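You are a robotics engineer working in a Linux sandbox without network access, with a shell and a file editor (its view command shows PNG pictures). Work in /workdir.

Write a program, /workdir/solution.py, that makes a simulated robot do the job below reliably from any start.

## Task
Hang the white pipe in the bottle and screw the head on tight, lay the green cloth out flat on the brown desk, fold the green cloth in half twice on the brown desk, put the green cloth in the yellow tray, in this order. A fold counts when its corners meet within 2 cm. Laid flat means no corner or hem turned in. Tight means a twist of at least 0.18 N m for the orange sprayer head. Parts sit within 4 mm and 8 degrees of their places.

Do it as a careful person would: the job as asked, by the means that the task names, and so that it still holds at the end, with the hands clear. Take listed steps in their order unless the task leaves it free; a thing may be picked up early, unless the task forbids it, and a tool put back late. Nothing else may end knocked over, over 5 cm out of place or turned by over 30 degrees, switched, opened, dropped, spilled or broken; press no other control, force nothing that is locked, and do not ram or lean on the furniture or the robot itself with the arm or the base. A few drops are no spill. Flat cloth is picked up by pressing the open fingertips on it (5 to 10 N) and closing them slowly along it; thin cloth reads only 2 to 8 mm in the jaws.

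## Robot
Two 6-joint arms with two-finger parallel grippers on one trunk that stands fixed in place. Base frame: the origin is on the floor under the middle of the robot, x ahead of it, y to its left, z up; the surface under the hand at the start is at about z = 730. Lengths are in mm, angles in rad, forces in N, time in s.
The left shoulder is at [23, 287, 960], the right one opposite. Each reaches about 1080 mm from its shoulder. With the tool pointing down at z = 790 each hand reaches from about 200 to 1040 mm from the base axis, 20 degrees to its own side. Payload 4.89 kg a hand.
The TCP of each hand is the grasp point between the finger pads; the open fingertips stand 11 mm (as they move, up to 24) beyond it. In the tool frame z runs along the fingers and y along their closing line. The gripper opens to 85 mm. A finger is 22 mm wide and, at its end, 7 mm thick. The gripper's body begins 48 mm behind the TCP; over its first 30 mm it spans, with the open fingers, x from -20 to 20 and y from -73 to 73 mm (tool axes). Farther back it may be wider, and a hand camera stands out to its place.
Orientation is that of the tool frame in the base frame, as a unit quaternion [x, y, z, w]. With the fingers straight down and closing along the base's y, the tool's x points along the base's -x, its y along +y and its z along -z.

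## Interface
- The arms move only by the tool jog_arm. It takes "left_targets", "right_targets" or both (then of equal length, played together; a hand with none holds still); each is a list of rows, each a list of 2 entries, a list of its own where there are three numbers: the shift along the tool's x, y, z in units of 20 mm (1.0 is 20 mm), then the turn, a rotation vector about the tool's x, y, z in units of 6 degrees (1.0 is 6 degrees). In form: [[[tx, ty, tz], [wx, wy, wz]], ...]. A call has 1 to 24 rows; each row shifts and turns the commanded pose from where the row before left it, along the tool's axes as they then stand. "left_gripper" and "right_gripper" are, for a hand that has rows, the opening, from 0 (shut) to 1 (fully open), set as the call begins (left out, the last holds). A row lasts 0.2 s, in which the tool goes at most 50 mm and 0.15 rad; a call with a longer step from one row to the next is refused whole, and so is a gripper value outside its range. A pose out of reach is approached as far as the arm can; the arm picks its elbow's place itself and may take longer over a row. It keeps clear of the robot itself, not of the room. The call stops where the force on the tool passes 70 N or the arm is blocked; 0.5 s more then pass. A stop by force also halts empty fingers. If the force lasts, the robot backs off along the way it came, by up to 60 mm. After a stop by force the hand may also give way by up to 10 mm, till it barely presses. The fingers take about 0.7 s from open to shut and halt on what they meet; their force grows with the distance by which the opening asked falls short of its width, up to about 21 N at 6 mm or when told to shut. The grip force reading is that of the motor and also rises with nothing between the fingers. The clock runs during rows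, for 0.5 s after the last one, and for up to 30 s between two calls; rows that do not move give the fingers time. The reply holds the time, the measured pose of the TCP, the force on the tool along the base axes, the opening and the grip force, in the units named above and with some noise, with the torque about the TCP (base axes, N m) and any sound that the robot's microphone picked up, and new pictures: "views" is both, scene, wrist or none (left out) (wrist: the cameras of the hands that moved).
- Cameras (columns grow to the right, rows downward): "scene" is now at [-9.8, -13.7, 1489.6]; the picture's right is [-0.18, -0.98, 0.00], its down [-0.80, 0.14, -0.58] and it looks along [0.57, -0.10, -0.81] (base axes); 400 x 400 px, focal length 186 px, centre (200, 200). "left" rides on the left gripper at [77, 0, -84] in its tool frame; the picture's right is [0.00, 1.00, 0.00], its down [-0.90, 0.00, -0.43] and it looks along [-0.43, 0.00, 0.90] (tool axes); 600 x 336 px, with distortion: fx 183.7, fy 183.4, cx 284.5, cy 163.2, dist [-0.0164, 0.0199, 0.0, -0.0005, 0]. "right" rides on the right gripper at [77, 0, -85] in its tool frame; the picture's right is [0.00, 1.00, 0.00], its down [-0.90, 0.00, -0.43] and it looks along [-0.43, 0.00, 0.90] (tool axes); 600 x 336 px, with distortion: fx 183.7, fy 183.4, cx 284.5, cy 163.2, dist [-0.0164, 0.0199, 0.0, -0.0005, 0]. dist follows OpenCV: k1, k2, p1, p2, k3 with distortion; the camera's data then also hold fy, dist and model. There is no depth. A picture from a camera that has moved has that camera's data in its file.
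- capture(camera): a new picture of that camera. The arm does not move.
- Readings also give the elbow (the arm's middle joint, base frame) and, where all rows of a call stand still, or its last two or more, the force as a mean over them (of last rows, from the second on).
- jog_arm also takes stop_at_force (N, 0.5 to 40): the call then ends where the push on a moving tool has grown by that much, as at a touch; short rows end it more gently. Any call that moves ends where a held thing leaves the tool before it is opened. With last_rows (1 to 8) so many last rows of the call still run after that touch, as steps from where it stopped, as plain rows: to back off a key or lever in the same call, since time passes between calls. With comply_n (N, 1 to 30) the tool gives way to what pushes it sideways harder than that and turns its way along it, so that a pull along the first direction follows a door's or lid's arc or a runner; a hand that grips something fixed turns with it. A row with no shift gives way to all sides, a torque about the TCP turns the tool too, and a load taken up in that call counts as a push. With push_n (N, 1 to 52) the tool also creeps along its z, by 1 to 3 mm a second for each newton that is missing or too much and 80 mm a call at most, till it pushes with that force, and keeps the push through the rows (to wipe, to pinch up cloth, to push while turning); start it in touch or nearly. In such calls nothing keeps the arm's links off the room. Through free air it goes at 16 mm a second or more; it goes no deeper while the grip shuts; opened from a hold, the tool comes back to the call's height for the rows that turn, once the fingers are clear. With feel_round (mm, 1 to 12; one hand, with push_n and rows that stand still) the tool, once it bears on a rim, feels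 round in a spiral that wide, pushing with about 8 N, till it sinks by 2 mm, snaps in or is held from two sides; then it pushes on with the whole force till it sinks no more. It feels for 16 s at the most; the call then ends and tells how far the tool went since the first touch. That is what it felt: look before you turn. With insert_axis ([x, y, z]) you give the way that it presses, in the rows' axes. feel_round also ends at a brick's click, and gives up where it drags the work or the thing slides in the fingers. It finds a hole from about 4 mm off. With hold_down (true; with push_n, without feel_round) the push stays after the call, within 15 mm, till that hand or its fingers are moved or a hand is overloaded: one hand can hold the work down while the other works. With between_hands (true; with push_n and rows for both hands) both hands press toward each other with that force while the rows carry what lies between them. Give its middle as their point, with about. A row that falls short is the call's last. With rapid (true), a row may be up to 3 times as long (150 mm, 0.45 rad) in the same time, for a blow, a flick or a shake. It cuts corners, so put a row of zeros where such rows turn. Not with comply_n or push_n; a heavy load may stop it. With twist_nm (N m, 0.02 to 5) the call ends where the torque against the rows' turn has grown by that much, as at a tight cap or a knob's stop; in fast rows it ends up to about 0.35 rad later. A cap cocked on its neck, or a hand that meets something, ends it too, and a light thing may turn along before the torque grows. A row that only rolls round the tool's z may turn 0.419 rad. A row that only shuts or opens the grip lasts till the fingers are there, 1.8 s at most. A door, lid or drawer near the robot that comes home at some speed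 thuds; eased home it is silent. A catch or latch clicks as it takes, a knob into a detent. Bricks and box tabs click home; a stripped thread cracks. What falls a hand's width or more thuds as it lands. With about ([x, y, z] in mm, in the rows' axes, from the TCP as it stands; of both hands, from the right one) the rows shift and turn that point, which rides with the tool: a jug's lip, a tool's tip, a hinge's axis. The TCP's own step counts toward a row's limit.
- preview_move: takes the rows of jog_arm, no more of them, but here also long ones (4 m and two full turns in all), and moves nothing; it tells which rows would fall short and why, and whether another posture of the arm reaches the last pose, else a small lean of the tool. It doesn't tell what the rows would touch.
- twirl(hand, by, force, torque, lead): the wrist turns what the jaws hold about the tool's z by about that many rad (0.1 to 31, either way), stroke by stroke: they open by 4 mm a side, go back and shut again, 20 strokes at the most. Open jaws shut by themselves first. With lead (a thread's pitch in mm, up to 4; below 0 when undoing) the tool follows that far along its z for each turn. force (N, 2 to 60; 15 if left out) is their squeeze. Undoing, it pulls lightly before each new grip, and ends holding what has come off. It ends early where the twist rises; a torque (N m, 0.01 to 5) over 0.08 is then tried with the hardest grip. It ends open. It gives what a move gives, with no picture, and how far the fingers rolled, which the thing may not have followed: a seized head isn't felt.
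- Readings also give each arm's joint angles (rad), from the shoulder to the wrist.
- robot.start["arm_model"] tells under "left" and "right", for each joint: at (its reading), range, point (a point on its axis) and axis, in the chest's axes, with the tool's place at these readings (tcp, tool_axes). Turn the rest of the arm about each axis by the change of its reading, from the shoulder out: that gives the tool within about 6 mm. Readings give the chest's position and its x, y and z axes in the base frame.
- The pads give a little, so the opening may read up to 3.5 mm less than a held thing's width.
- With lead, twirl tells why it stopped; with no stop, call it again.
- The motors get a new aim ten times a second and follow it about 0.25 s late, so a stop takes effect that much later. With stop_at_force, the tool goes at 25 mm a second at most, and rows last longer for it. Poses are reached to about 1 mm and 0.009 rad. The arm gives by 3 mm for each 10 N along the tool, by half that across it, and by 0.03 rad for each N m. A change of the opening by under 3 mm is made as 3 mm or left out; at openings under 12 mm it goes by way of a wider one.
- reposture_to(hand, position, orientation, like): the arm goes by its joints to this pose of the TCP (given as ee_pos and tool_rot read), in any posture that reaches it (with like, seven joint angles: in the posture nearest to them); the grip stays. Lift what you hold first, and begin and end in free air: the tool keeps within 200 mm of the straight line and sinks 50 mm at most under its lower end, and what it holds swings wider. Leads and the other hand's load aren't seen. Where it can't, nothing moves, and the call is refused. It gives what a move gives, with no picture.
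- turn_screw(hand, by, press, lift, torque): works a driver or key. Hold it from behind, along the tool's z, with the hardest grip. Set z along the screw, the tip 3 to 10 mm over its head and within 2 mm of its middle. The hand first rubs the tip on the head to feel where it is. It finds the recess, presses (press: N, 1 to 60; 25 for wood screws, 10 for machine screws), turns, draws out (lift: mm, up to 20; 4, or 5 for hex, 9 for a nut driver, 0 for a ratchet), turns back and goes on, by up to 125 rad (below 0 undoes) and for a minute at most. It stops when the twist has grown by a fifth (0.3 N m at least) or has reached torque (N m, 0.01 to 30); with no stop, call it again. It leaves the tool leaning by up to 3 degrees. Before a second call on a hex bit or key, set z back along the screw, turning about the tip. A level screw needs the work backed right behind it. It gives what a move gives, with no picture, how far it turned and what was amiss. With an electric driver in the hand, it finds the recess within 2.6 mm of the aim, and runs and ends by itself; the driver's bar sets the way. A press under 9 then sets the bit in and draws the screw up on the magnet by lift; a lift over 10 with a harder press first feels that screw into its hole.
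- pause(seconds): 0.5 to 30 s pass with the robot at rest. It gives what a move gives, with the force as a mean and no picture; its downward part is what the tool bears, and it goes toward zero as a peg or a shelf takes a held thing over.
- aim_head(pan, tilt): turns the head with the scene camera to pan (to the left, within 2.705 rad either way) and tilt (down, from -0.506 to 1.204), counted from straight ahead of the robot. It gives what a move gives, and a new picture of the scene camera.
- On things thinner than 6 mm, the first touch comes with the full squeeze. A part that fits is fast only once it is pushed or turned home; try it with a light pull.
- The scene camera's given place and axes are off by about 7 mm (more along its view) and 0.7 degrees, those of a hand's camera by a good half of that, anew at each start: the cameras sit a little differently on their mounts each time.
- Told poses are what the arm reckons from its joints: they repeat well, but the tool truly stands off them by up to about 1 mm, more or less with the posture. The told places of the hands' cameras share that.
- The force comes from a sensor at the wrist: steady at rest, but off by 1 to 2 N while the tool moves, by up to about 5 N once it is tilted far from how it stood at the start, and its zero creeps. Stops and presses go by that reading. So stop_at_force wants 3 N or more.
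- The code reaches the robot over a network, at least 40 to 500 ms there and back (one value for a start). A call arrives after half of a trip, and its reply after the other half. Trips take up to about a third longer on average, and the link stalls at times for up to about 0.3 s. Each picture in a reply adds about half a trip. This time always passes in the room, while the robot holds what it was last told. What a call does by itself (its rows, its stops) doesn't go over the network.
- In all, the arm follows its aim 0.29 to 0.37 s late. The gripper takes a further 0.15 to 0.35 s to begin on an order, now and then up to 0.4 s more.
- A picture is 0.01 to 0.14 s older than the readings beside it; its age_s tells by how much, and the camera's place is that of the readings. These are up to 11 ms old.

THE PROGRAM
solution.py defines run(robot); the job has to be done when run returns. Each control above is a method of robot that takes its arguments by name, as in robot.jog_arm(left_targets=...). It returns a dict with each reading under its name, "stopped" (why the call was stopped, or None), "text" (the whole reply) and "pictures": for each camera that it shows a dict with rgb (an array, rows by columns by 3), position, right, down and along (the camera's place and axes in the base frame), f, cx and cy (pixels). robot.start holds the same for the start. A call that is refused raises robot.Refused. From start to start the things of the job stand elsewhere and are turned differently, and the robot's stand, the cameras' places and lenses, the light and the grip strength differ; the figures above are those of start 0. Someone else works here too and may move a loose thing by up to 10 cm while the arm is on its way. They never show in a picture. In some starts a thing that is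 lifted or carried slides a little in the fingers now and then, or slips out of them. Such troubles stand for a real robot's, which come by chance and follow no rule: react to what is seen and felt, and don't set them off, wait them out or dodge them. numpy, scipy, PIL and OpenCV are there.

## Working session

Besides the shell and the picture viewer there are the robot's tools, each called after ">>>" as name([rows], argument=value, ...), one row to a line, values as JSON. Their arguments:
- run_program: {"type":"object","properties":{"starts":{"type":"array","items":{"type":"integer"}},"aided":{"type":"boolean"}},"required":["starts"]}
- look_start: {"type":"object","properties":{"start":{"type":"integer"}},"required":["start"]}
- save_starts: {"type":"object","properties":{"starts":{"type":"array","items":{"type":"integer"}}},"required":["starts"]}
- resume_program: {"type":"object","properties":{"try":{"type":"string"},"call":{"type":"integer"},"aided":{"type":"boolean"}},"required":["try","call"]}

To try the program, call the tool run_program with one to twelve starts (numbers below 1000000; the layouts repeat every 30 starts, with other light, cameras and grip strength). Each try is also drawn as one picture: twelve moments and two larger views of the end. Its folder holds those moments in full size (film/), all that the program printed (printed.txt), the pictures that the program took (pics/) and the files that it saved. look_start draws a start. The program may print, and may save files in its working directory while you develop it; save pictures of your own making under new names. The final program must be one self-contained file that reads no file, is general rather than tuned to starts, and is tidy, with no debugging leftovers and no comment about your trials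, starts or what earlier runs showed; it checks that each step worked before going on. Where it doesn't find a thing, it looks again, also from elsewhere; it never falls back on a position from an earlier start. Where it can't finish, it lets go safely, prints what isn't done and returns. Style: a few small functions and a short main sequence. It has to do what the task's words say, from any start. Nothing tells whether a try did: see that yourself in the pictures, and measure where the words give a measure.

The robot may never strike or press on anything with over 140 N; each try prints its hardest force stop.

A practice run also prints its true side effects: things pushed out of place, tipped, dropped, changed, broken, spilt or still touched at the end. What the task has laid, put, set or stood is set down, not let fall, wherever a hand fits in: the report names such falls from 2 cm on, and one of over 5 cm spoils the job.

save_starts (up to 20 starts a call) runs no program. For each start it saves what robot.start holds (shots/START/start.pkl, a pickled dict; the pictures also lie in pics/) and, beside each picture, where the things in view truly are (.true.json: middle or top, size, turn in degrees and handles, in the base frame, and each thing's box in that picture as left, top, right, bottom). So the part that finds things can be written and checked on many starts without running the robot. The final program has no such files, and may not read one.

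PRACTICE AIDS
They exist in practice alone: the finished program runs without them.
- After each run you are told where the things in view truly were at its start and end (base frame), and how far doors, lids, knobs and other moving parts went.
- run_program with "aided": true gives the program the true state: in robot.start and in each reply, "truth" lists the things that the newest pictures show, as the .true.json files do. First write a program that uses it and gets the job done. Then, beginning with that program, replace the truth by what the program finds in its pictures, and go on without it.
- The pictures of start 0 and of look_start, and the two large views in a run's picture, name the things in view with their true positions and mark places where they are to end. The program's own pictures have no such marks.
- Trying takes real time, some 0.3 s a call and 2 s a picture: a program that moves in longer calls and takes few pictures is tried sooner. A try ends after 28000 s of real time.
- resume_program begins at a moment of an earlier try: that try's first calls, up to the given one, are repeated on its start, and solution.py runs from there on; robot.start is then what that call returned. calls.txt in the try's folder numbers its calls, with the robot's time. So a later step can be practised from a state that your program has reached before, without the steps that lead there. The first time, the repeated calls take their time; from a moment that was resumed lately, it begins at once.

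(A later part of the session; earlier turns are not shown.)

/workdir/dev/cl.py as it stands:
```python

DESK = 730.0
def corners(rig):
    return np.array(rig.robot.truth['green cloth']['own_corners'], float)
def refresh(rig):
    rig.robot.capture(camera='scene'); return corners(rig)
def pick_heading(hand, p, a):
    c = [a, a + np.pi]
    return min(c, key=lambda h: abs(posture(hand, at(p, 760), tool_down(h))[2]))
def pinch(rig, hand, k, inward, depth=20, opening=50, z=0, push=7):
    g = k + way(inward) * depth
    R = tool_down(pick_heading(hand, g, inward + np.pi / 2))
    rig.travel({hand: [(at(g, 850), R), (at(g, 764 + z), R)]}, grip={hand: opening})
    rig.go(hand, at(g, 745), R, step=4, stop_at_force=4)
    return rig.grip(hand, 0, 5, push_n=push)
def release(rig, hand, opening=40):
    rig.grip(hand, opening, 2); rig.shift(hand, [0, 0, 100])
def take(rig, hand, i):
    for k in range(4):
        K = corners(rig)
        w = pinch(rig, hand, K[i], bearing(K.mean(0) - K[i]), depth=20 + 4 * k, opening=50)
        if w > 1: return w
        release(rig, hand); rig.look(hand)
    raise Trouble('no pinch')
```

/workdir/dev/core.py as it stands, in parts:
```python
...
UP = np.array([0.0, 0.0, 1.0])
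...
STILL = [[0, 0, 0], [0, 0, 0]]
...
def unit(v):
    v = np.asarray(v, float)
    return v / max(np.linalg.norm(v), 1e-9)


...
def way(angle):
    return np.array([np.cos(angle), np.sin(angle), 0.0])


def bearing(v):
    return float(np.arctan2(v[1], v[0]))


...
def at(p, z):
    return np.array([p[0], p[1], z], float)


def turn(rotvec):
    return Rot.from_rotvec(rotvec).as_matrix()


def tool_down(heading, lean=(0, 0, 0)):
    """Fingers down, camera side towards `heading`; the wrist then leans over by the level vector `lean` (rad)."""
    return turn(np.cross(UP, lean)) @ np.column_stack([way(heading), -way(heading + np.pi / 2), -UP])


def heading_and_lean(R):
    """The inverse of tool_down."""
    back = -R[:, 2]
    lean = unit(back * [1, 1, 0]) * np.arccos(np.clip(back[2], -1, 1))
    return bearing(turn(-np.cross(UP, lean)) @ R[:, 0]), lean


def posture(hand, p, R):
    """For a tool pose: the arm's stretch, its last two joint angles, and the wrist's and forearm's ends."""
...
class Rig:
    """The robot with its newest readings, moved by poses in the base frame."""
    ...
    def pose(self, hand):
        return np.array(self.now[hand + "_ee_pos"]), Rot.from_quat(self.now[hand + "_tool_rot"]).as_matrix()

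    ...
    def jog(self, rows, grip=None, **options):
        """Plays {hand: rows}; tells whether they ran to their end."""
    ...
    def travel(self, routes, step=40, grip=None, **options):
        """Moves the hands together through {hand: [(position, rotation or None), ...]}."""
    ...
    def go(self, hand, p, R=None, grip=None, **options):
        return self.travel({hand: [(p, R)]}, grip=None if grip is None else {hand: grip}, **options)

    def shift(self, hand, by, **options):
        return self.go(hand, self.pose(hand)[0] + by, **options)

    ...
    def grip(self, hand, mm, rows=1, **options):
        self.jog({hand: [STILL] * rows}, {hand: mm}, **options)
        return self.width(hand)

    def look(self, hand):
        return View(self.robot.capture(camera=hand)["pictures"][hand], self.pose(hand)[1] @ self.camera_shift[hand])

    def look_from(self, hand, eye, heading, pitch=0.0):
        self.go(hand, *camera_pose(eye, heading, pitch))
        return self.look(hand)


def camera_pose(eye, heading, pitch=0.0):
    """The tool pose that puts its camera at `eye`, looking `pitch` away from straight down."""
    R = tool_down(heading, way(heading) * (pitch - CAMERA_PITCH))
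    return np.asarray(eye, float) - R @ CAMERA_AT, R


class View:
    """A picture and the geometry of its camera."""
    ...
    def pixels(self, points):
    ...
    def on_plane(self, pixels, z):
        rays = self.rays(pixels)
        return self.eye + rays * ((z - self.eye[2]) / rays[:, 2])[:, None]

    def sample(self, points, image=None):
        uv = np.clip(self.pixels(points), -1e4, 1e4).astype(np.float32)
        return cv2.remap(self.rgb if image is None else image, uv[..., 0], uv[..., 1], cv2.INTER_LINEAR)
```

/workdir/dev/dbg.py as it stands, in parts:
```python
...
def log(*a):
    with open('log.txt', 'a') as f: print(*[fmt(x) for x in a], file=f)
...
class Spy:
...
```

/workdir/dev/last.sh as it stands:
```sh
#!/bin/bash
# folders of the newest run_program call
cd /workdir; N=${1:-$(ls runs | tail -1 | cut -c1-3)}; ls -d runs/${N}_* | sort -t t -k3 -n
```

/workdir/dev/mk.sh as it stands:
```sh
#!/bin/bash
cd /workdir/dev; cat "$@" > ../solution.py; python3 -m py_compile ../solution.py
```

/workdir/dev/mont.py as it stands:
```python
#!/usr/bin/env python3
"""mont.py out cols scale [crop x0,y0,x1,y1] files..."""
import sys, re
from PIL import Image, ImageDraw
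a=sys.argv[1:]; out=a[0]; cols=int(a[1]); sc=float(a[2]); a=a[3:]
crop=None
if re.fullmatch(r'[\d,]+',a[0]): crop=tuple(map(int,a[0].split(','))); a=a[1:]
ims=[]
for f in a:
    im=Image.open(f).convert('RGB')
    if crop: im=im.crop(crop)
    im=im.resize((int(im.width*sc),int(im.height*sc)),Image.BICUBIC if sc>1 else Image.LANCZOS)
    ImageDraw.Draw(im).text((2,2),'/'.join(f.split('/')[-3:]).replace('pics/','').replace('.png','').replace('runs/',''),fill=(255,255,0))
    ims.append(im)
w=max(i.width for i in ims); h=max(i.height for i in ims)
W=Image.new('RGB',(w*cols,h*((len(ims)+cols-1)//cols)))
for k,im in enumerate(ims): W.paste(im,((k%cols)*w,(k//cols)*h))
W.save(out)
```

View /workdir/tmp/m.png

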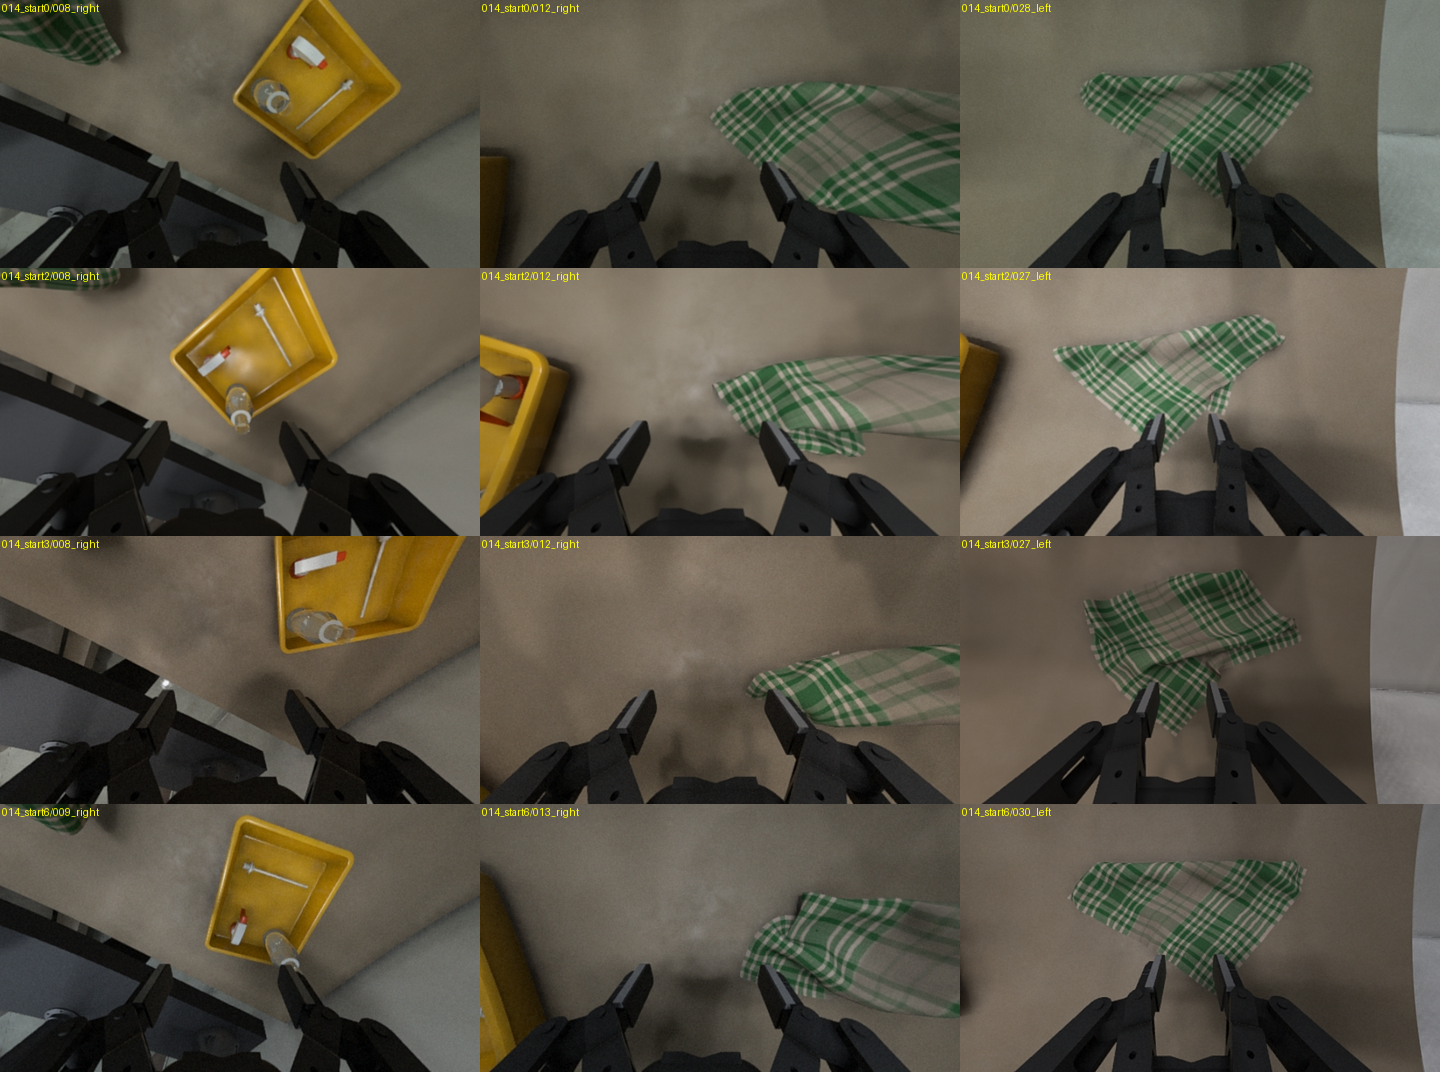

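```bash
cd /workdir/dev; cat > e10.py <<'E'
def both(rig, path, yl, yr, RL=None, RR=None, **kw):
    return rig.travel({'left': [([a, yl, z], RL) for a, z in path], 'right': [([a, yr, z], RR) for a, z in path]}, **kw)
def run(robot):
    robot = Spy(robot); rig = Rig(robot)
    K = refresh(rig)
    x = 480; y = 200
    i = 0 if K[0][0] > K[2][0] else 2
    take(rig, 'left', 3)
    take(rig, 'right', i)
    pl, RL = rig.pose('left'); pr, RR = rig.pose('right')
    log('headings', np.degrees(heading_and_lean(RL)[0]), np.degrees(heading_and_lean(RR)[0]))
    e = bearing(pl - pr) - np.pi / 2
    RL = turn(-e * UP) @ RL; RR = turn(-e * UP) @ RR
    rig.travel({'left': [(at(pl, 900), None), ([x, y + 110, 1090], RL)], 'right': [(at(pr, 900), None), ([x, y - 110, 1090], RR)]}, step=25)
    rig.travel({'left': [([x, y + 170, 1090], RL)], 'right': [([x, y - 170, 1090], RR)]}, step=4, stop_at_force=3)
    refresh(rig)
    yl = rig.pose('left')[0][1] - 2; yr = rig.pose('right')[0][1] + 2
    both(rig, [(x + 190, 1080), (x + 190, 1030), (x + 50, 880), (x - 60, 790), (x - 120, 765)], yl, yr, step=25)
    refresh(rig)
    rig.jog({'left': [STILL] * 2, 'right': [STILL] * 2}, grip={'left': 60, 'right': 60})
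    both(rig, [(x - 120, 860)], yl, yr)
    rig.go('right', [450, -200, 1000])
    rig.go('left', *camera_pose([x + 90, y, 960], np.pi, 0.0), grip=85); rig.look('left')
E
./mk.sh core.py dbg.py cl.py e10.py
```

```text
(no output)
```

>>> resume_program(try="014_start0", call=20, aided=true)

```text
start 0: the program ran to its end; ended at 96 s after 18 calls; force stops 0; side effects: none; picture: runs/015_start0/film.png
truly, at the start (base frame, mm): small bottle middle [513.0, -252.0, 809.0], turned 88.0 degrees; suction pipe middle [563.0, -395.0, 741.0], turned 88.0 degrees; orange sprayer head middle [613.0, -270.0, 764.0], turned 88.0 degrees; green cloth middle [594.0, 196.0, 753.0], its own corners [[619.0, 189.0, 734.0], [629.0, 97.0, 747.0], [576.0, 127.0, 737.0], [641.0, 296.0, 732.0]], 19% lying open; brown desk top [613.0, -95.0, 730.0], turned -90.0 degrees; round tray top [566.0, -333.0, 734.0], turned 88.0 degrees; yellow tray middle [566.0, -333.0, 756.0], turned 88.0 degrees
truly, at the end (base frame, mm): small bottle middle [513.0, -252.0, 809.0], turned 88.0 degrees; suction pipe middle [563.0, -395.0, 741.0], turned 88.0 degrees; orange sprayer head middle [613.0, -270.0, 764.0], turned 88.0 degrees; green cloth middle [466.0, 235.0, 733.0], its own corners [[585.0, 397.0, 731.0], [630.0, 129.0, 731.0], [372.0, 85.0, 732.0], [362.0, 321.0, 752.0]], 83% lying open; brown desk top [613.0, -95.0, 730.0], turned -90.0 degrees; round tray top [566.0, -333.0, 734.0], turned 88.0 degrees; yellow tray middle [566.0, -333.0, 756.0], turned 88.0 degrees
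```

```bash
cd /workdir; cat runs/015_start0/log.txt | cut -c1-230; ls runs/015_start0/pics;  dev/mont.py tmp/m.png 1 2.4 $(ls runs/015_start0/pics/*left.png | tail -1)
```

```text
#1 capture scene refresh
      = bottle [513, -252, 809] y88 t0 pipe [563, -395, 741] y88 t86 head [613, -270, 764] y88 t0 tray [566, -333, 756] y88 t0 cloth [[544, 185, 731], [414, 17, 740], [594, 244, 731], [390, 403, 731]] 0.55 top 755
#2 t60 pinch<take {'left_gripper': 0.5882352941176471} l [398.1, 385.0, 765.0] F[0, 0, 0] Tz0.02 w50.5 g0
#3 t62 pinch<take {'stop_at_force': 4} l [398.8, 385.2, 752.2] F[0, 1, 1] Tz0.02 w50.5 g0 stopped in row 6 (left hand): the force on the tool changed by as much as was asked; the commanded pose now lies on the row's line, as far a
      = cloth [[544, 185, 731], [414, 17, 740], [594, 244, 731], [388, 401, 731]] 0.56 top 755
#4 t65 grip<pinch<take {'push_n': 7, 'left_gripper': 0.0} l [398.9, 385.6, 755.9] F[0, 0, 1] Tz0.01 w2.5 g21
      = cloth [[540, 204, 731], [408, 38, 741], [590, 268, 731], [398, 385, 731]] 0.55 top 754
#5 t70 pinch<take {'right_gripper': 0.5882352941176471} r [571.7, 259.8, 763.3] F[0, 0, 0] Tz0.00 w50.8 g0
      = cloth [[540, 204, 731], [408, 38, 741], [590, 268, 731], [399, 385, 731]] 0.54 top 754
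#6 t72 pinch<take {'stop_at_force': 4} r [571.6, 260.2, 752.4] F[0, 0, 1] Tz0.00 w50.8 g1 stopped in row 5 (right hand): the force on the tool changed by as much as was asked; the commanded pose now lies on the row's line, as far 
      = cloth [[540, 204, 731], [408, 38, 741], [590, 268, 731], [399, 385, 731]] 0.55 top 754
#7 t75 grip<pinch<take {'push_n': 7, 'right_gripper': 0.0} r [571.2, 260.7, 755.5] F[-1, 1, 6] Tz0.02 w2.8 g6
      = cloth [[542, 207, 735], [425, 42, 741], [573, 258, 731], [399, 385, 731]] 0.55 top 755
headings -153.51 -67.32
#8 t79   l [480.5, 307.9, 1090.3] F[0, -4, -1] Tz0.03 w2.5 g21 r [478.7, 90.3, 1086.1] F[0, 5, 0] Tz0.05 w2.8 g7
      = cloth [[447, 366, 806], [458, 105, 787], [477, 86, 1062], [481, 308, 1066]] 0.16 top 1089
#9 t80  {'stop_at_force': 3} l [480.6, 309.0, 1089.9] F[0, -1, -1] Tz0.03 w2.5 g21 r [479.0, 89.1, 1086.8] F[0, 2, 0] Tz0.03 w2.8 g7 stopped in row 3 (right hand): the force on the tool changed by as much as was asked; the command
      = cloth [[437, 368, 805], [452, 106, 787], [477, 85, 1062], [481, 309, 1065]] 0.16 top 1089
#10 capture scene refresh
      = cloth [[434, 367, 805], [452, 105, 787], [477, 85, 1062], [481, 309, 1065]] 0.17 top 1088
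#11 t86 both  l [455.7, 309.9, 819.8] F[0, -2, -1] Tz0.04 w2.5 g21 r [458.3, 90.0, 819.8] F[0, 1, 0] Tz0.03 w2.8 g7
      = cloth [[614, 365, 731], [642, 97, 731], [457, 86, 796], [456, 310, 795]] 0.58 top 818
#12 t88 both  l [358.6, 309.7, 765.7] F[0, -2, 0] Tz0.04 w2.5 g21 r [361.4, 89.1, 764.7] F[0, 2, 1] Tz0.02 w2.8 g7
      = cloth [[580, 398, 731], [630, 128, 731], [360, 85, 741], [359, 310, 741]] 0.80 top 764
#13 capture scene refresh
      = cloth [[580, 398, 731], [630, 128, 731], [360, 85, 740], [359, 310, 741]] 0.80 top 764
#14 t90  {'left_gripper': 0.7058823529411765, 'right_gripper': 0.7058823529411765} l [358.4, 310.5, 765.4] F[0, 0, 0] Tz0.01 w60.5 g0 r [361.6, 88.8, 764.2] F[0, 0, 0] Tz0.01 w60.8 g0
      = cloth [[585, 397, 731], [630, 129, 731], [372, 85, 732], [362, 321, 752]] 0.83 top 756
#15 t91 both  l [360.5, 306.5, 859.8] F[0, 0, -1] Tz0.00 w60.5 g0 r [360.0, 90.8, 860.1] F[0, 0, 0] Tz0.00 w60.8 g0
#16 t94   r [450.6, -200.0, 999.3] F[0, 0, 0] Tz-0.01 w60.8 g0
#17 t96  {'left_gripper': 1.0} l [603.3, 200.2, 849.4] F[0, 0, 0] Tz-0.01 w85.2 g0
#18 capture left 
029_scene.json
029_scene.png
041_scene.json
041_scene.png
045_scene.json
045_scene.png
051_left.json
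051_left.png
```

View /workdir/tmp/m.png

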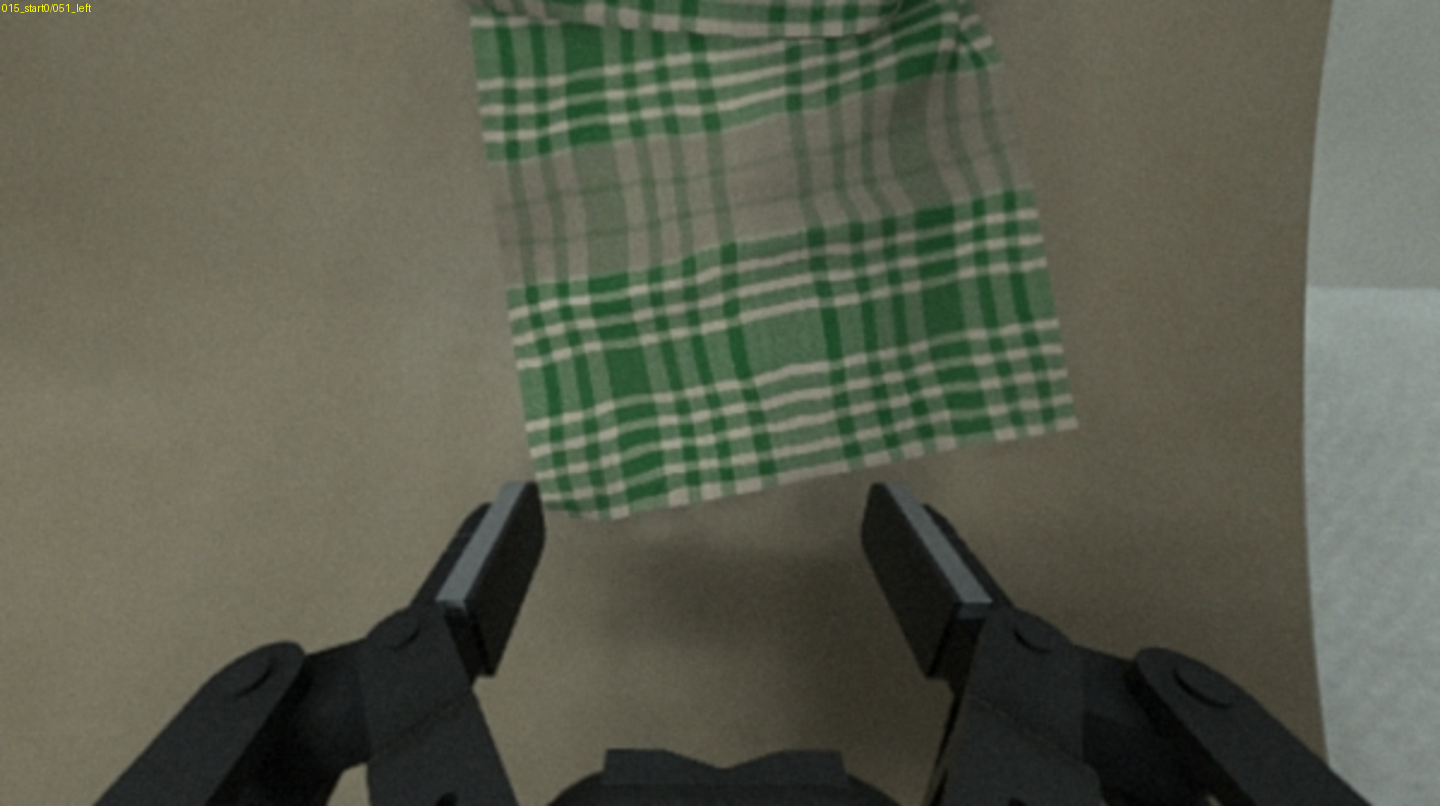

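```bash
cd /workdir/dev; cat > ortho.py <<'E'
#!/usr/bin/env python3
"""ortho.py out cols scale cx,cy,half files.pkl : top views at z=731 with true corners"""
import sys, pickle
exec(open('/workdir/dev/core.py').read())
out, cols, sc = sys.argv[1], int(sys.argv[2]), float(sys.argv[3]); spec = sys.argv[4]
ims = []
for f in sys.argv[5:]:
    d = pickle.load(open(f, 'rb')); v = View(d['pic']); c = d['truth'].get('green cloth')
    s = spec.split(',')
    if s[0] == 'c': cx, cy, h = c['centre'][0], c['centre'][1], float(s[1])
    else: cx, cy, h = map(float, s)
    a = np.arange(h, -h, -1 / sc)
    P = np.stack(np.broadcast_arrays(cx + a[:, None], cy + a[None, :], 731.), -1)
    im = v.sample(P).copy()
    im = np.clip(im * (110 / max(np.median(im[im.sum(2) > 0]), 30)), 0, 255).astype(np.uint8)
    if c:
        for i, k in enumerate(c['own_corners']):
            q = v.on_plane(v.pixels(np.array([k], float)), 731.)[0]
            u = (int((cy + h - q[1]) * sc), int((cx + h - q[0]) * sc))
            cv2.circle(im, u, 2, (255, 0, 0), -1); cv2.putText(im, str(i), (u[0] + 5, u[1] - 5), 0, .4, (255, 255, 0))
    cv2.putText(im, f.replace('runs/', '').replace('.pkl', '').replace('/workdir/', ''), (2, 12), 0, .4, (255, 255, 0))
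    ims.append(im)
H, W = ims[0].shape[:2]; M = np.zeros((H * ((len(ims) + cols - 1) // cols), W * cols, 3), np.uint8)
for k, im in enumerate(ims): M[k // cols * H:k // cols * H + H, k % cols * W:k % cols * W + W] = im
cv2.imwrite(out, M[..., ::-1])
E
chmod +x ortho.py
cat > e11.py <<'E'
def run(robot):
    robot = Spy(robot); rig = Rig(robot)
    rig.look_from('left', [500, 235, 980], np.pi, 0.0)
    rig.look_from('left', [620, 130, 880], np.pi, 0.0)
    rig.look_from('left', [400, 300, 880], np.pi, 0.0)
    rig.go('left', [450, 400, 1100])
    rig.look_from('right', [640, 30, 850], -np.pi / 2, 0.8)
E
./mk.sh core.py dbg.py cl.py e11.py
```

```text
(no output)
```

>>> resume_program(try="015_start0", call=37, aided=true)

```text
start 0: the program ran to its end; ended at 108 s after 9 calls; force stops 0; side effects: none; picture: runs/016_start0/film.png
truly, at the start (base frame, mm): small bottle middle [513.0, -252.0, 809.0], turned 88.0 degrees; suction pipe middle [563.0, -395.0, 741.0], turned 88.0 degrees; orange sprayer head middle [613.0, -270.0, 764.0], turned 88.0 degrees; green cloth middle [594.0, 196.0, 753.0], its own corners [[619.0, 189.0, 734.0], [629.0, 97.0, 747.0], [576.0, 127.0, 737.0], [641.0, 296.0, 732.0]], 19% lying open; brown desk top [613.0, -95.0, 730.0], turned -90.0 degrees; round tray top [566.0, -333.0, 734.0], turned 88.0 degrees; yellow tray middle [566.0, -333.0, 756.0], turned 88.0 degrees
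truly, at the end (base frame, mm): small bottle middle [513.0, -252.0, 809.0], turned 88.0 degrees; green cloth middle [466.0, 235.0, 733.0], its own corners [[585.0, 397.0, 731.0], [630.0, 129.0, 731.0], [372.0, 85.0, 732.0], [362.0, 321.0, 752.0]], 83% lying open; brown desk top [613.0, -95.0, 730.0], turned -90.0 degrees
```

```bash
cd /workdir; ls runs/016_start0/ runs/016_start0/pics; F=($(ls runs/016_start0/*.pkl)); dev/ortho.py tmp/a.png 1 2 490,235,190 ${F[0]}; dev/ortho.py tmp/b.png 1 6 610,120,60 ${F[1]};  python3 -c "
from PIL import Image
a=Image.open('tmp/a.png');b=Image.open('tmp/b.png');W=Image.new('RGB',(a.width+b.width,a.height));W.paste(a,(0,0));W.paste(b,(a.width,0));W.save('tmp/m.png')"
```

```text
runs/016_start0/:
c002.pkl
c004.pkl
c006.pkl
c009.pkl
calls.txt
film
film.png
log.txt
pics
printed.txt
solution.py

runs/016_start0/pics:
055_left.json
055_left.png
057_left.json
057_left.png
059_left.json
059_left.png
063_right.json
063_right.png
```

View /workdir/tmp/m.png

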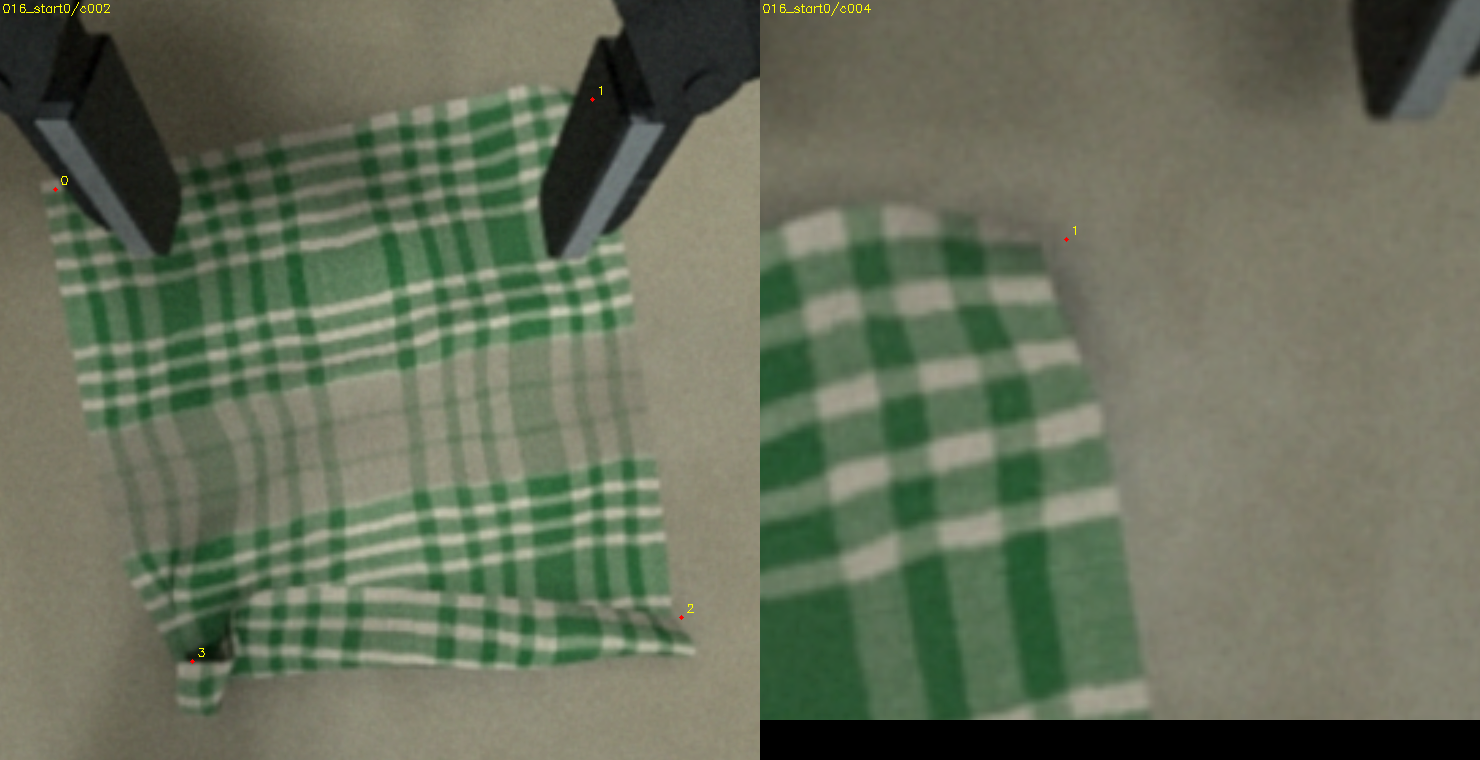

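```bash
cd /workdir/dev; cat >> cl.py <<'E'
def both(rig, path, yl, yr, RL=None, RR=None, **kw):
    return rig.travel({'left': [([a, yl, z], RL) for a, z in path], 'right': [([a, yr, z], RR) for a, z in path]}, **kw)
def pinch_at(rig, hand, g, R, opening=50, push=7):
    rig.travel({hand: [(at(g, 830), R), (at(g, 764), R)]}, grip={hand: opening})
    rig.go(hand, at(g, 745), R, step=4, stop_at_force=4)
    return rig.grip(hand, 0, 5, push_n=push)
def top_look(rig, x, y, z=1000, hand='left'):
    rig.go(hand, *camera_pose([x + 60, y, z], np.pi, 0.0), grip=85); return rig.look(hand)
E
cat > e12.py <<'E'
def run(robot):
    robot = Spy(robot); rig = Rig(robot)
    K = refresh(rig)
    x = 480; y = 200
    e = unit((K[0] - K[1]) * [1, 1, 0]); n = np.cross(UP, e)
    R = tool_down(bearing(e))
    RL = tool_down(bearing(e)); RR = tool_down(bearing(-e))
    log(posture('left', K[0], RL)[2], posture('right', K[1], RR)[2])
    pinch_at(rig, 'left', K[0] - e * 14 + n * 15, RL, 40); rig.look('left')
    K = corners(rig)
    pinch_at(rig, 'right', K[1] + e * 14 + n * 15, RR, 40); rig.look('right')
    pl, pr = rig.pose('left')[0], rig.pose('right')[0]
    RL = tool_down(np.pi / 2); RR = tool_down(-np.pi / 2)
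    rig.travel({'left': [(at(pl, 900), None), ([x + 100, y + 115, 1110], RL)], 'right': [(at(pr, 900), None), ([x + 100, y - 115, 1110], RR)]}, step=25)
    rig.travel({'left': [([x + 100, y + 170, 1110], RL)], 'right': [([x + 100, y - 170, 1110], RR)]}, step=4, stop_at_force=3)
    rig.look('left'); rig.look('right')
    yl = rig.pose('left')[0][1] - 2; yr = rig.pose('right')[0][1] + 2
    both(rig, [(x + 200, 1110), (x + 200, 1045), (x + 50, 890), (x - 80, 790), (x - 140, 762)], yl, yr, step=25)
    rig.look('left'); rig.look('right')
    rig.jog({'left': [STILL] * 2, 'right': [STILL] * 2}, grip={'left': 50, 'right': 50})
    rig.look('left'); rig.look('right')
    both(rig, [(x - 140, 860)], yl, yr)
    rig.go('right', [450, -200, 1000], tool_down(0))
    top_look(rig, x, y)
E
./mk.sh core.py dbg.py cl.py e12.py
```

```text
(no output)
```

>>> resume_program(try="015_start0", call=37, aided=true)

```text
start 0: the program ran to its end; ended at 139 s after 24 calls; force stops 0; side effects: none; picture: runs/017_start0/film.png
truly, at the start (base frame, mm): small bottle middle [513.0, -252.0, 809.0], turned 88.0 degrees; suction pipe middle [563.0, -395.0, 741.0], turned 88.0 degrees; orange sprayer head middle [613.0, -270.0, 764.0], turned 88.0 degrees; green cloth middle [594.0, 196.0, 753.0], its own corners [[619.0, 189.0, 734.0], [629.0, 97.0, 747.0], [576.0, 127.0, 737.0], [641.0, 296.0, 732.0]], 19% lying open; brown desk top [613.0, -95.0, 730.0], turned -90.0 degrees; round tray top [566.0, -333.0, 734.0], turned 88.0 degrees; yellow tray middle [566.0, -333.0, 756.0], turned 88.0 degrees
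truly, at the end (base frame, mm): small bottle middle [513.0, -252.0, 809.0], turned 88.0 degrees; suction pipe middle [563.0, -395.0, 741.0], turned 88.0 degrees; orange sprayer head middle [613.0, -270.0, 764.0], turned 88.0 degrees; green cloth middle [460.0, 193.0, 732.0], its own corners [[317.0, 334.0, 747.0], [322.0, 61.0, 743.0], [608.0, 55.0, 731.0], [585.0, 293.0, 731.0]], 97% lying open; brown desk top [613.0, -95.0, 730.0], turned -90.0 degrees; round tray top [566.0, -333.0, 734.0], turned 88.0 degrees; yellow tray middle [566.0, -333.0, 756.0], turned 88.0 degrees
```

```bash
cd /workdir; R=$(dev/last.sh); cut -c1-200 $R/log.txt; F=($(ls $R/*.pkl)); dev/ortho.py tmp/a.png 1 1.6 c,200 ${F[-1]}; dev/mont.py tmp/b.png 2 1 150,130,450,290 $(ls $R/pics/*.png | grep -v scene| head -8);  python3 -c "
from PIL import Image
a=Image.open('tmp/a.png');b=Image.open('tmp/b.png');W=Image.new('RGB',(a.width+b.width,max(a.height,b.height)));W.paste(a,(0,0));W.paste(b,(a.width,0));W.save('tmp/m.png')"
```

```text
#1 capture scene refresh
      = bottle [513, -252, 809] y88 t0 pipe [563, -395, 741] y88 t86 head [613, -270, 764] y88 t0 tray [566, -333, 756] y88 t0 cloth [[585, 397, 731], [630, 129, 731], [372, 85, 732], [362, 321, 752]]
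1.62 -1.14
#2 t100 pinch_at {'left_gripper': 0.47058823529411764} l [573.0, 380.7, 763.4] F[0, 1, -1] Tz0.01 w40.5 g0
#3 t101 pinch_at {'stop_at_force': 4} l [573.1, 380.6, 753.9] F[0, 1, 2] Tz0.00 w40.8 g0 stopped in row 5 (left hand): the force on the tool changed by as much as was asked; the commanded pose now lie
#4 t104 grip<pinch_at {'push_n': 7, 'left_gripper': 0.0} l [572.7, 380.5, 755.4] F[1, 0, 2] Tz0.00 w2.5 g21
      = cloth [[571, 393, 731], [632, 131, 731], [373, 94, 732], [370, 328, 756]] 0.81 top 758
#5 capture left 
#6 t108 pinch_at {'right_gripper': 0.47058823529411764} r [614.4, 142.8, 764.4] F[0, 0, 0] Tz0.01 w40.8 g0
      = cloth [[571, 394, 731], [632, 131, 731], [373, 94, 732], [370, 328, 756]] 0.81 top 758
#7 t109 pinch_at {'stop_at_force': 4} r [615.4, 142.5, 754.1] F[1, 0, 2] Tz0.00 w40.8 g0 stopped in row 5 (right hand): the force on the tool changed by as much as was asked; the commanded pose now li
      = cloth [[571, 393, 731], [635, 130, 731], [373, 94, 732], [370, 328, 756]] 0.81 top 757
#8 t116 grip<pinch_at {'push_n': 7, 'right_gripper': 0.0} r [616.0, 143.1, 755.4] F[-1, -1, 8] Tz0.00 w5.2 g4
      = cloth [[571, 393, 731], [619, 129, 738], [389, 86, 732], [376, 318, 755]] 0.78 top 756
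#9 capture right 
#10 t120   l [580.0, 315.1, 1109.1] F[0, 1, 0] Tz0.01 w2.5 g20 r [579.6, 83.0, 1106.1] F[0, 0, 0] Tz0.02 w2.5 g21
      = cloth [[580, 328, 1084], [580, 69, 1089], [569, 54, 812], [547, 310, 807]] 0.11 top 1102
#11 t121  {'stop_at_force': 3} l [580.1, 325.3, 1108.9] F[0, -1, 0] Tz0.03 w2.5 g20 r [579.8, 74.7, 1107.1] F[0, 2, 0] Tz0.01 w2.5 g21 stopped in row 5 (left hand): the force on the tool changed by as
      = cloth [[580, 338, 1084], [580, 61, 1090], [575, 57, 815], [563, 310, 808]] 0.07 top 1103
#12 capture left 
      = cloth [[580, 338, 1084], [580, 61, 1090], [572, 58, 815], [562, 311, 807]] 0.07 top 1103
#13 capture right 
      = cloth [[580, 338, 1084], [580, 61, 1089], [571, 58, 815], [557, 311, 808]] 0.08 top 1103
#14 t127 both  l [400.3, 324.3, 790.7] F[0, -1, 0] Tz0.02 w2.5 g20 r [401.4, 74.2, 788.7] F[0, 2, 1] Tz0.02 w2.5 g21
      = cloth [[401, 337, 766], [402, 60, 772], [639, 60, 731], [631, 288, 731]] 0.81 top 785
#15 t129 both  l [339.6, 324.9, 762.5] F[0, -2, 0] Tz0.04 w2.5 g21 r [341.0, 73.9, 761.0] F[0, 2, 1] Tz0.02 w2.5 g20
      = cloth [[340, 338, 738], [342, 60, 744], [609, 55, 731], [585, 293, 731]] 0.89 top 757
#16 capture left 
      = cloth [[340, 338, 738], [342, 60, 744], [608, 55, 731], [585, 293, 731]] 0.89 top 757
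#17 capture right 
#18 t131  {'left_gripper': 0.5882352941176471, 'right_gripper': 0.5882352941176471} l [339.7, 326.0, 762.8] F[1, 0, 0] Tz0.02 w50.8 g0 r [341.0, 73.5, 760.9] F[0, 1, 0] Tz-0.01 w50.8 g0
      = cloth [[316, 334, 747], [331, 66, 747], [608, 55, 731], [585, 293, 731]] 0.97 top 747
#19 capture left 
#20 capture right 
#21 t133 both  l [340.2, 322.4, 859.4] F[0, 0, -1] Tz-0.02 w50.8 g0 r [339.5, 76.6, 859.5] F[0, 0, 0] Tz-0.01 w50.5 g0
      = cloth [[317, 334, 747], [322, 61, 743], [608, 55, 731], [585, 293, 731]] 0.97 top 747
#22 t136   r [449.9, -200.3, 1000.2] F[0, 0, 0] Tz0.00 w50.5 g0
#23 t139 top_look {'left_gripper': 1.0} l [572.4, 199.7, 890.7] F[0, 0, 0] Tz0.00 w85.2 g0
#24 capture left top_look
```

View /workdir/tmp/m.png

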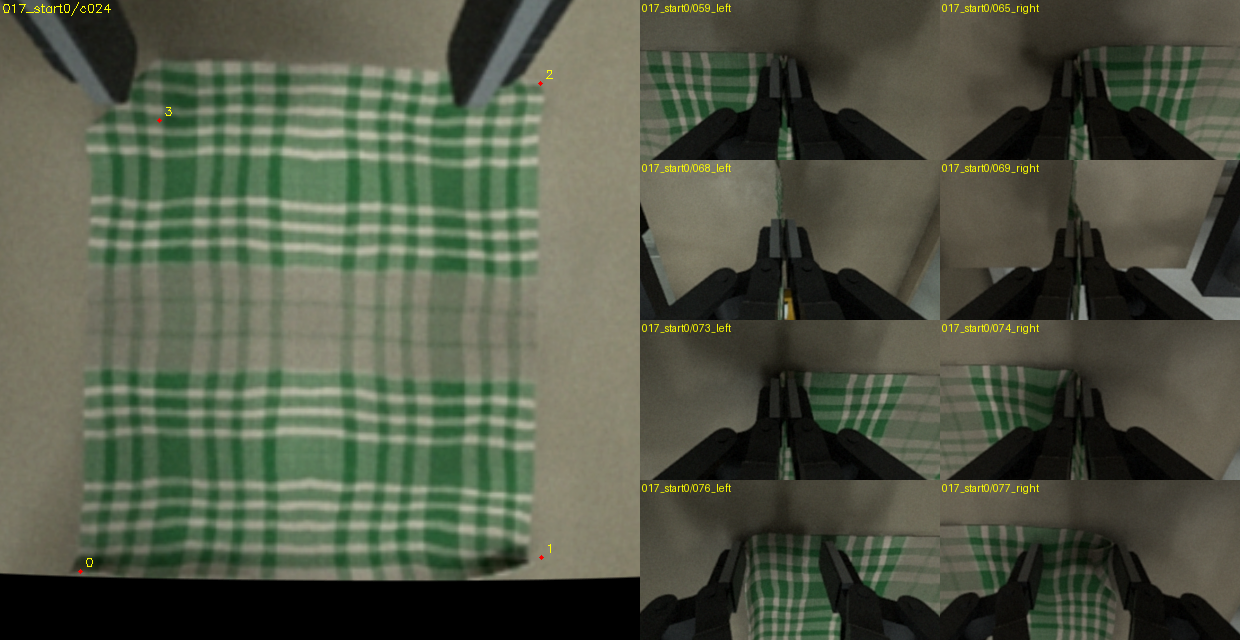

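```bash
cd /workdir/dev; cat >> cl.py <<'E'
def side_look(rig, hand, k, heading, pitch=0.9, d=150):
    return rig.look_from(hand, at(k, 735) + d * (way(heading) * np.sin(pitch) + UP * np.cos(pitch)), heading, pitch - 0.25)
def press(rig, hand, g, R, n=6, opening=0):
    rig.travel({hand: [(at(g, 800), R), (at(g, 775), R)]}, grip={hand: opening})
    rig.go(hand, at(g, 745), R, step=4, stop_at_force=4)
    rig.jog({hand: [STILL] * 4}, push_n=n)
E
cat > e13.py <<'E'
def run(robot):
    robot = Spy(robot); rig = Rig(robot)
    K = refresh(rig)
    rig.look_from('left', at(K[0] + [20, -20, 0], 880), np.pi / 2, 0)
    robot.pause(seconds=10); K = refresh(rig)
    R = tool_down(np.pi / 2)
    press(rig, 'left', K[0] + [8, -8, 0], R)
    rig.shift('left', [0, 0, 40])
    rig.look_from('left', at(K[0] + [20, -20, 0], 880), np.pi / 2, 0)
    rig.look_from('left', at(K[3] + [0, 0, 0], 880), np.pi / 2, 0)
    # roll the tucked corner out: press on its fold, drag inward
    g = np.array([604, 312, 0.]); d = unit([-1, -1, 0]); R = tool_down(np.pi * .75)
    press(rig, 'left', g, R, 4)
    rig.go('left', rig.pose('left')[0] + d * 50, step=5, push_n=4)
    rig.shift('left', [0, 0, 40])
    rig.look_from('left', at(K[3] + [0, 0, 0], 880), np.pi / 2, 0)
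E
./mk.sh core.py dbg.py cl.py e13.py; cat > pics.sh <<'E'
#!/bin/bash
# pics.sh cols scale [crop] : all hand pictures of the newest run
cd /workdir; dev/mont.py tmp/m.png "$@" $(for R in $(dev/last.sh); do ls $R/pics/*.png | grep -v scene | grep -v /000_; done)
E
chmod +x pics.sh; grep -n "" ../runs/017_start0/calls.txt | tail -3
```

```text
59:59 136.1 s jog_arm
60:60 139.3 s jog_arm
61:61 139.4 s capture
```

>>> resume_program(try="017_start0", call=60, aided=true)

```text
start 0: the program ran to its end; ended at 177 s after 20 calls; force stops 0; side effects: none; picture: runs/018_start0/film.png
truly, at the start (base frame, mm): small bottle middle [513.0, -252.0, 809.0], turned 88.0 degrees; suction pipe middle [563.0, -395.0, 741.0], turned 88.0 degrees; orange sprayer head middle [613.0, -270.0, 764.0], turned 88.0 degrees; green cloth middle [594.0, 196.0, 753.0], its own corners [[619.0, 189.0, 734.0], [629.0, 97.0, 747.0], [576.0, 127.0, 737.0], [641.0, 296.0, 732.0]], 19% lying open; brown desk top [613.0, -95.0, 730.0], turned -90.0 degrees; round tray top [566.0, -333.0, 734.0], turned 88.0 degrees; yellow tray middle [566.0, -333.0, 756.0], turned 88.0 degrees
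truly, at the end (base frame, mm): small bottle middle [513.0, -252.0, 809.0], turned 88.0 degrees; suction pipe middle [563.0, -395.0, 741.0], turned 88.0 degrees; orange sprayer head middle [613.0, -270.0, 764.0], turned 88.0 degrees; green cloth middle [457.0, 191.0, 732.0], its own corners [[308.0, 332.0, 743.0], [321.0, 61.0, 744.0], [608.0, 55.0, 731.0], [557.0, 264.0, 731.0]], 93% lying open; brown desk top [613.0, -95.0, 730.0], turned -90.0 degrees; round tray top [566.0, -333.0, 734.0], turned 88.0 degrees; yellow tray middle [566.0, -333.0, 756.0], turned 88.0 degrees
```

```bash
cd /workdir; R=$(dev/last.sh); cut -c1-160 $R/log.txt | tail -n +3; dev/pics.sh 2 2 140,60,440,260
```

```text
#2 t143 look_from  l [337.4, 280.6, 770.2] F[1, 0, 0] Tz0.01 w85.2 g0
#3 capture left look_from
#4 t154  {'seconds': 10}
#5 capture scene refresh
#6 t155 press {'left_gripper': 0.0} l [325.3, 325.9, 775.3] F[-1, 0, 0] Tz0.02 w0.0 g16
#7 t158 press {'stop_at_force': 4} l [327.2, 325.8, 756.3] F[2, 1, 1] Tz0.01 w0.0 g16 stopped in row 8 (left hand): the force on the tool changed by as much as 
      = cloth [[309, 333, 743], [321, 61, 744], [608, 55, 731], [585, 293, 731]] 0.97 top 747
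#8 t159 press {'push_n': 6} l [326.1, 325.7, 756.4] F[0, 0, 1] Tz0.01 w0.0 g16
      = cloth [[307, 332, 743], [321, 61, 744], [608, 55, 731], [584, 293, 731]] 0.98 top 747
#9 t160   l [325.2, 325.5, 794.9] F[0, 0, 0] Tz0.00 w0.0 g16
      = cloth [[308, 332, 743], [321, 61, 744], [608, 55, 731], [584, 293, 731]] 0.98 top 747
#10 t162 look_from  l [337.6, 281.0, 770.1] F[0, 0, 0] Tz-0.02 w0.0 g16
#11 capture left look_from
#12 t164 look_from  l [584.7, 260.3, 770.3] F[0, 0, -1] Tz-0.02 w0.0 g16
#13 capture left look_from
#14 t167 press {'left_gripper': 0.0} l [604.2, 311.8, 775.2] F[0, 0, -1] Tz0.01 w0.0 g16
#15 t169 press {'stop_at_force': 4} l [604.3, 311.7, 755.6] F[0, 0, 2] Tz0.01 w0.0 g16 stopped in row 8 (left hand): the force on the tool changed by as much as
#16 t171 press {'push_n': 4} l [604.3, 311.6, 755.5] F[0, 0, 3] Tz0.01 w0.0 g16
#17 t174  {'push_n': 4} l [570.4, 277.2, 755.3] F[1, 2, 5] Tz0.01 w0.0 g16
      = cloth [[308, 332, 743], [321, 61, 744], [608, 55, 731], [550, 260, 731]] 0.92 top 753
#18 t175   l [568.7, 277.2, 793.5] F[0, 0, 0] Tz-0.01 w0.0 g15
      = cloth [[308, 332, 743], [321, 61, 744], [608, 55, 731], [557, 264, 731]] 0.93 top 751
#19 t177 look_from  l [585.8, 259.4, 770.9] F[1, 0, -1] Tz0.04 w0.0 g16
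#20 capture left look_from
```

View /workdir/tmp/m.png

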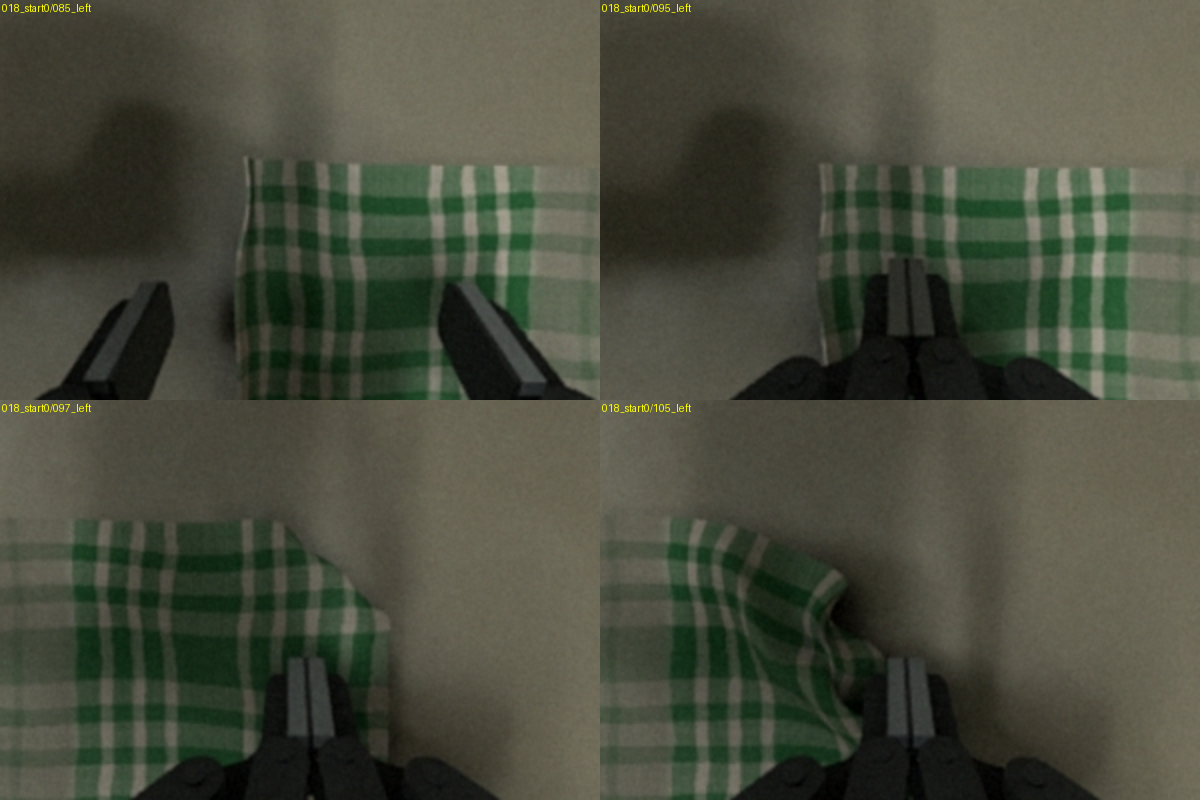

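```bash
cd /workdir/dev; cat > e14.py <<'E'
def run(robot):
    robot = Spy(robot); rig = Rig(robot)
    K = refresh(rig)
    rig.go('left', [450, 400, 1100])
    R = tool_down(-np.pi / 2)
    h = 'right'
    for hold in (0, 10, 30):
        K = corners(rig)
        g = np.array([608, 55, 0.]) + [-15, 14, 0]
        pinch_at(rig, h, g, R, 40); rig.look(h)
        if hold: robot.pause(seconds=hold)
        rig.grip(h, 50, 2)
        rig.shift(h, [0, 0, 30])
        rig.look_from(h, [600, -20, 830], -np.pi / 2, 0.9)
        log('after', hold, corners(rig)[2])
E
./mk.sh core.py dbg.py cl.py e14.py
```

```text
(no output)
```

>>> resume_program(try="017_start0", call=60, aided=true)

```text
start 0: the program ran to its end; ended at 225 s after 28 calls; force stops 0; side effects: none; picture: runs/019_start0/film.png
truly, at the start (base frame, mm): small bottle middle [513.0, -252.0, 809.0], turned 88.0 degrees; suction pipe middle [563.0, -395.0, 741.0], turned 88.0 degrees; orange sprayer head middle [613.0, -270.0, 764.0], turned 88.0 degrees; green cloth middle [594.0, 196.0, 753.0], its own corners [[619.0, 189.0, 734.0], [629.0, 97.0, 747.0], [576.0, 127.0, 737.0], [641.0, 296.0, 732.0]], 19% lying open; brown desk top [613.0, -95.0, 730.0], turned -90.0 degrees; round tray top [566.0, -333.0, 734.0], turned 88.0 degrees; yellow tray middle [566.0, -333.0, 756.0], turned 88.0 degrees
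truly, at the end (base frame, mm): small bottle middle [513.0, -252.0, 809.0], turned 88.0 degrees; orange sprayer head middle [613.0, -270.0, 764.0], turned 88.0 degrees; green cloth middle [480.0, 181.0, 732.0], its own corners [[326.0, 311.0, 747.0], [353.0, 40.0, 743.0], [633.0, 50.0, 731.0], [596.0, 286.0, 731.0]], 95% lying open; brown desk top [613.0, -95.0, 730.0], turned -90.0 degrees; round tray top [566.0, -333.0, 734.0], turned 88.0 degrees; yellow tray middle [566.0, -333.0, 756.0], turned 88.0 degrees
```

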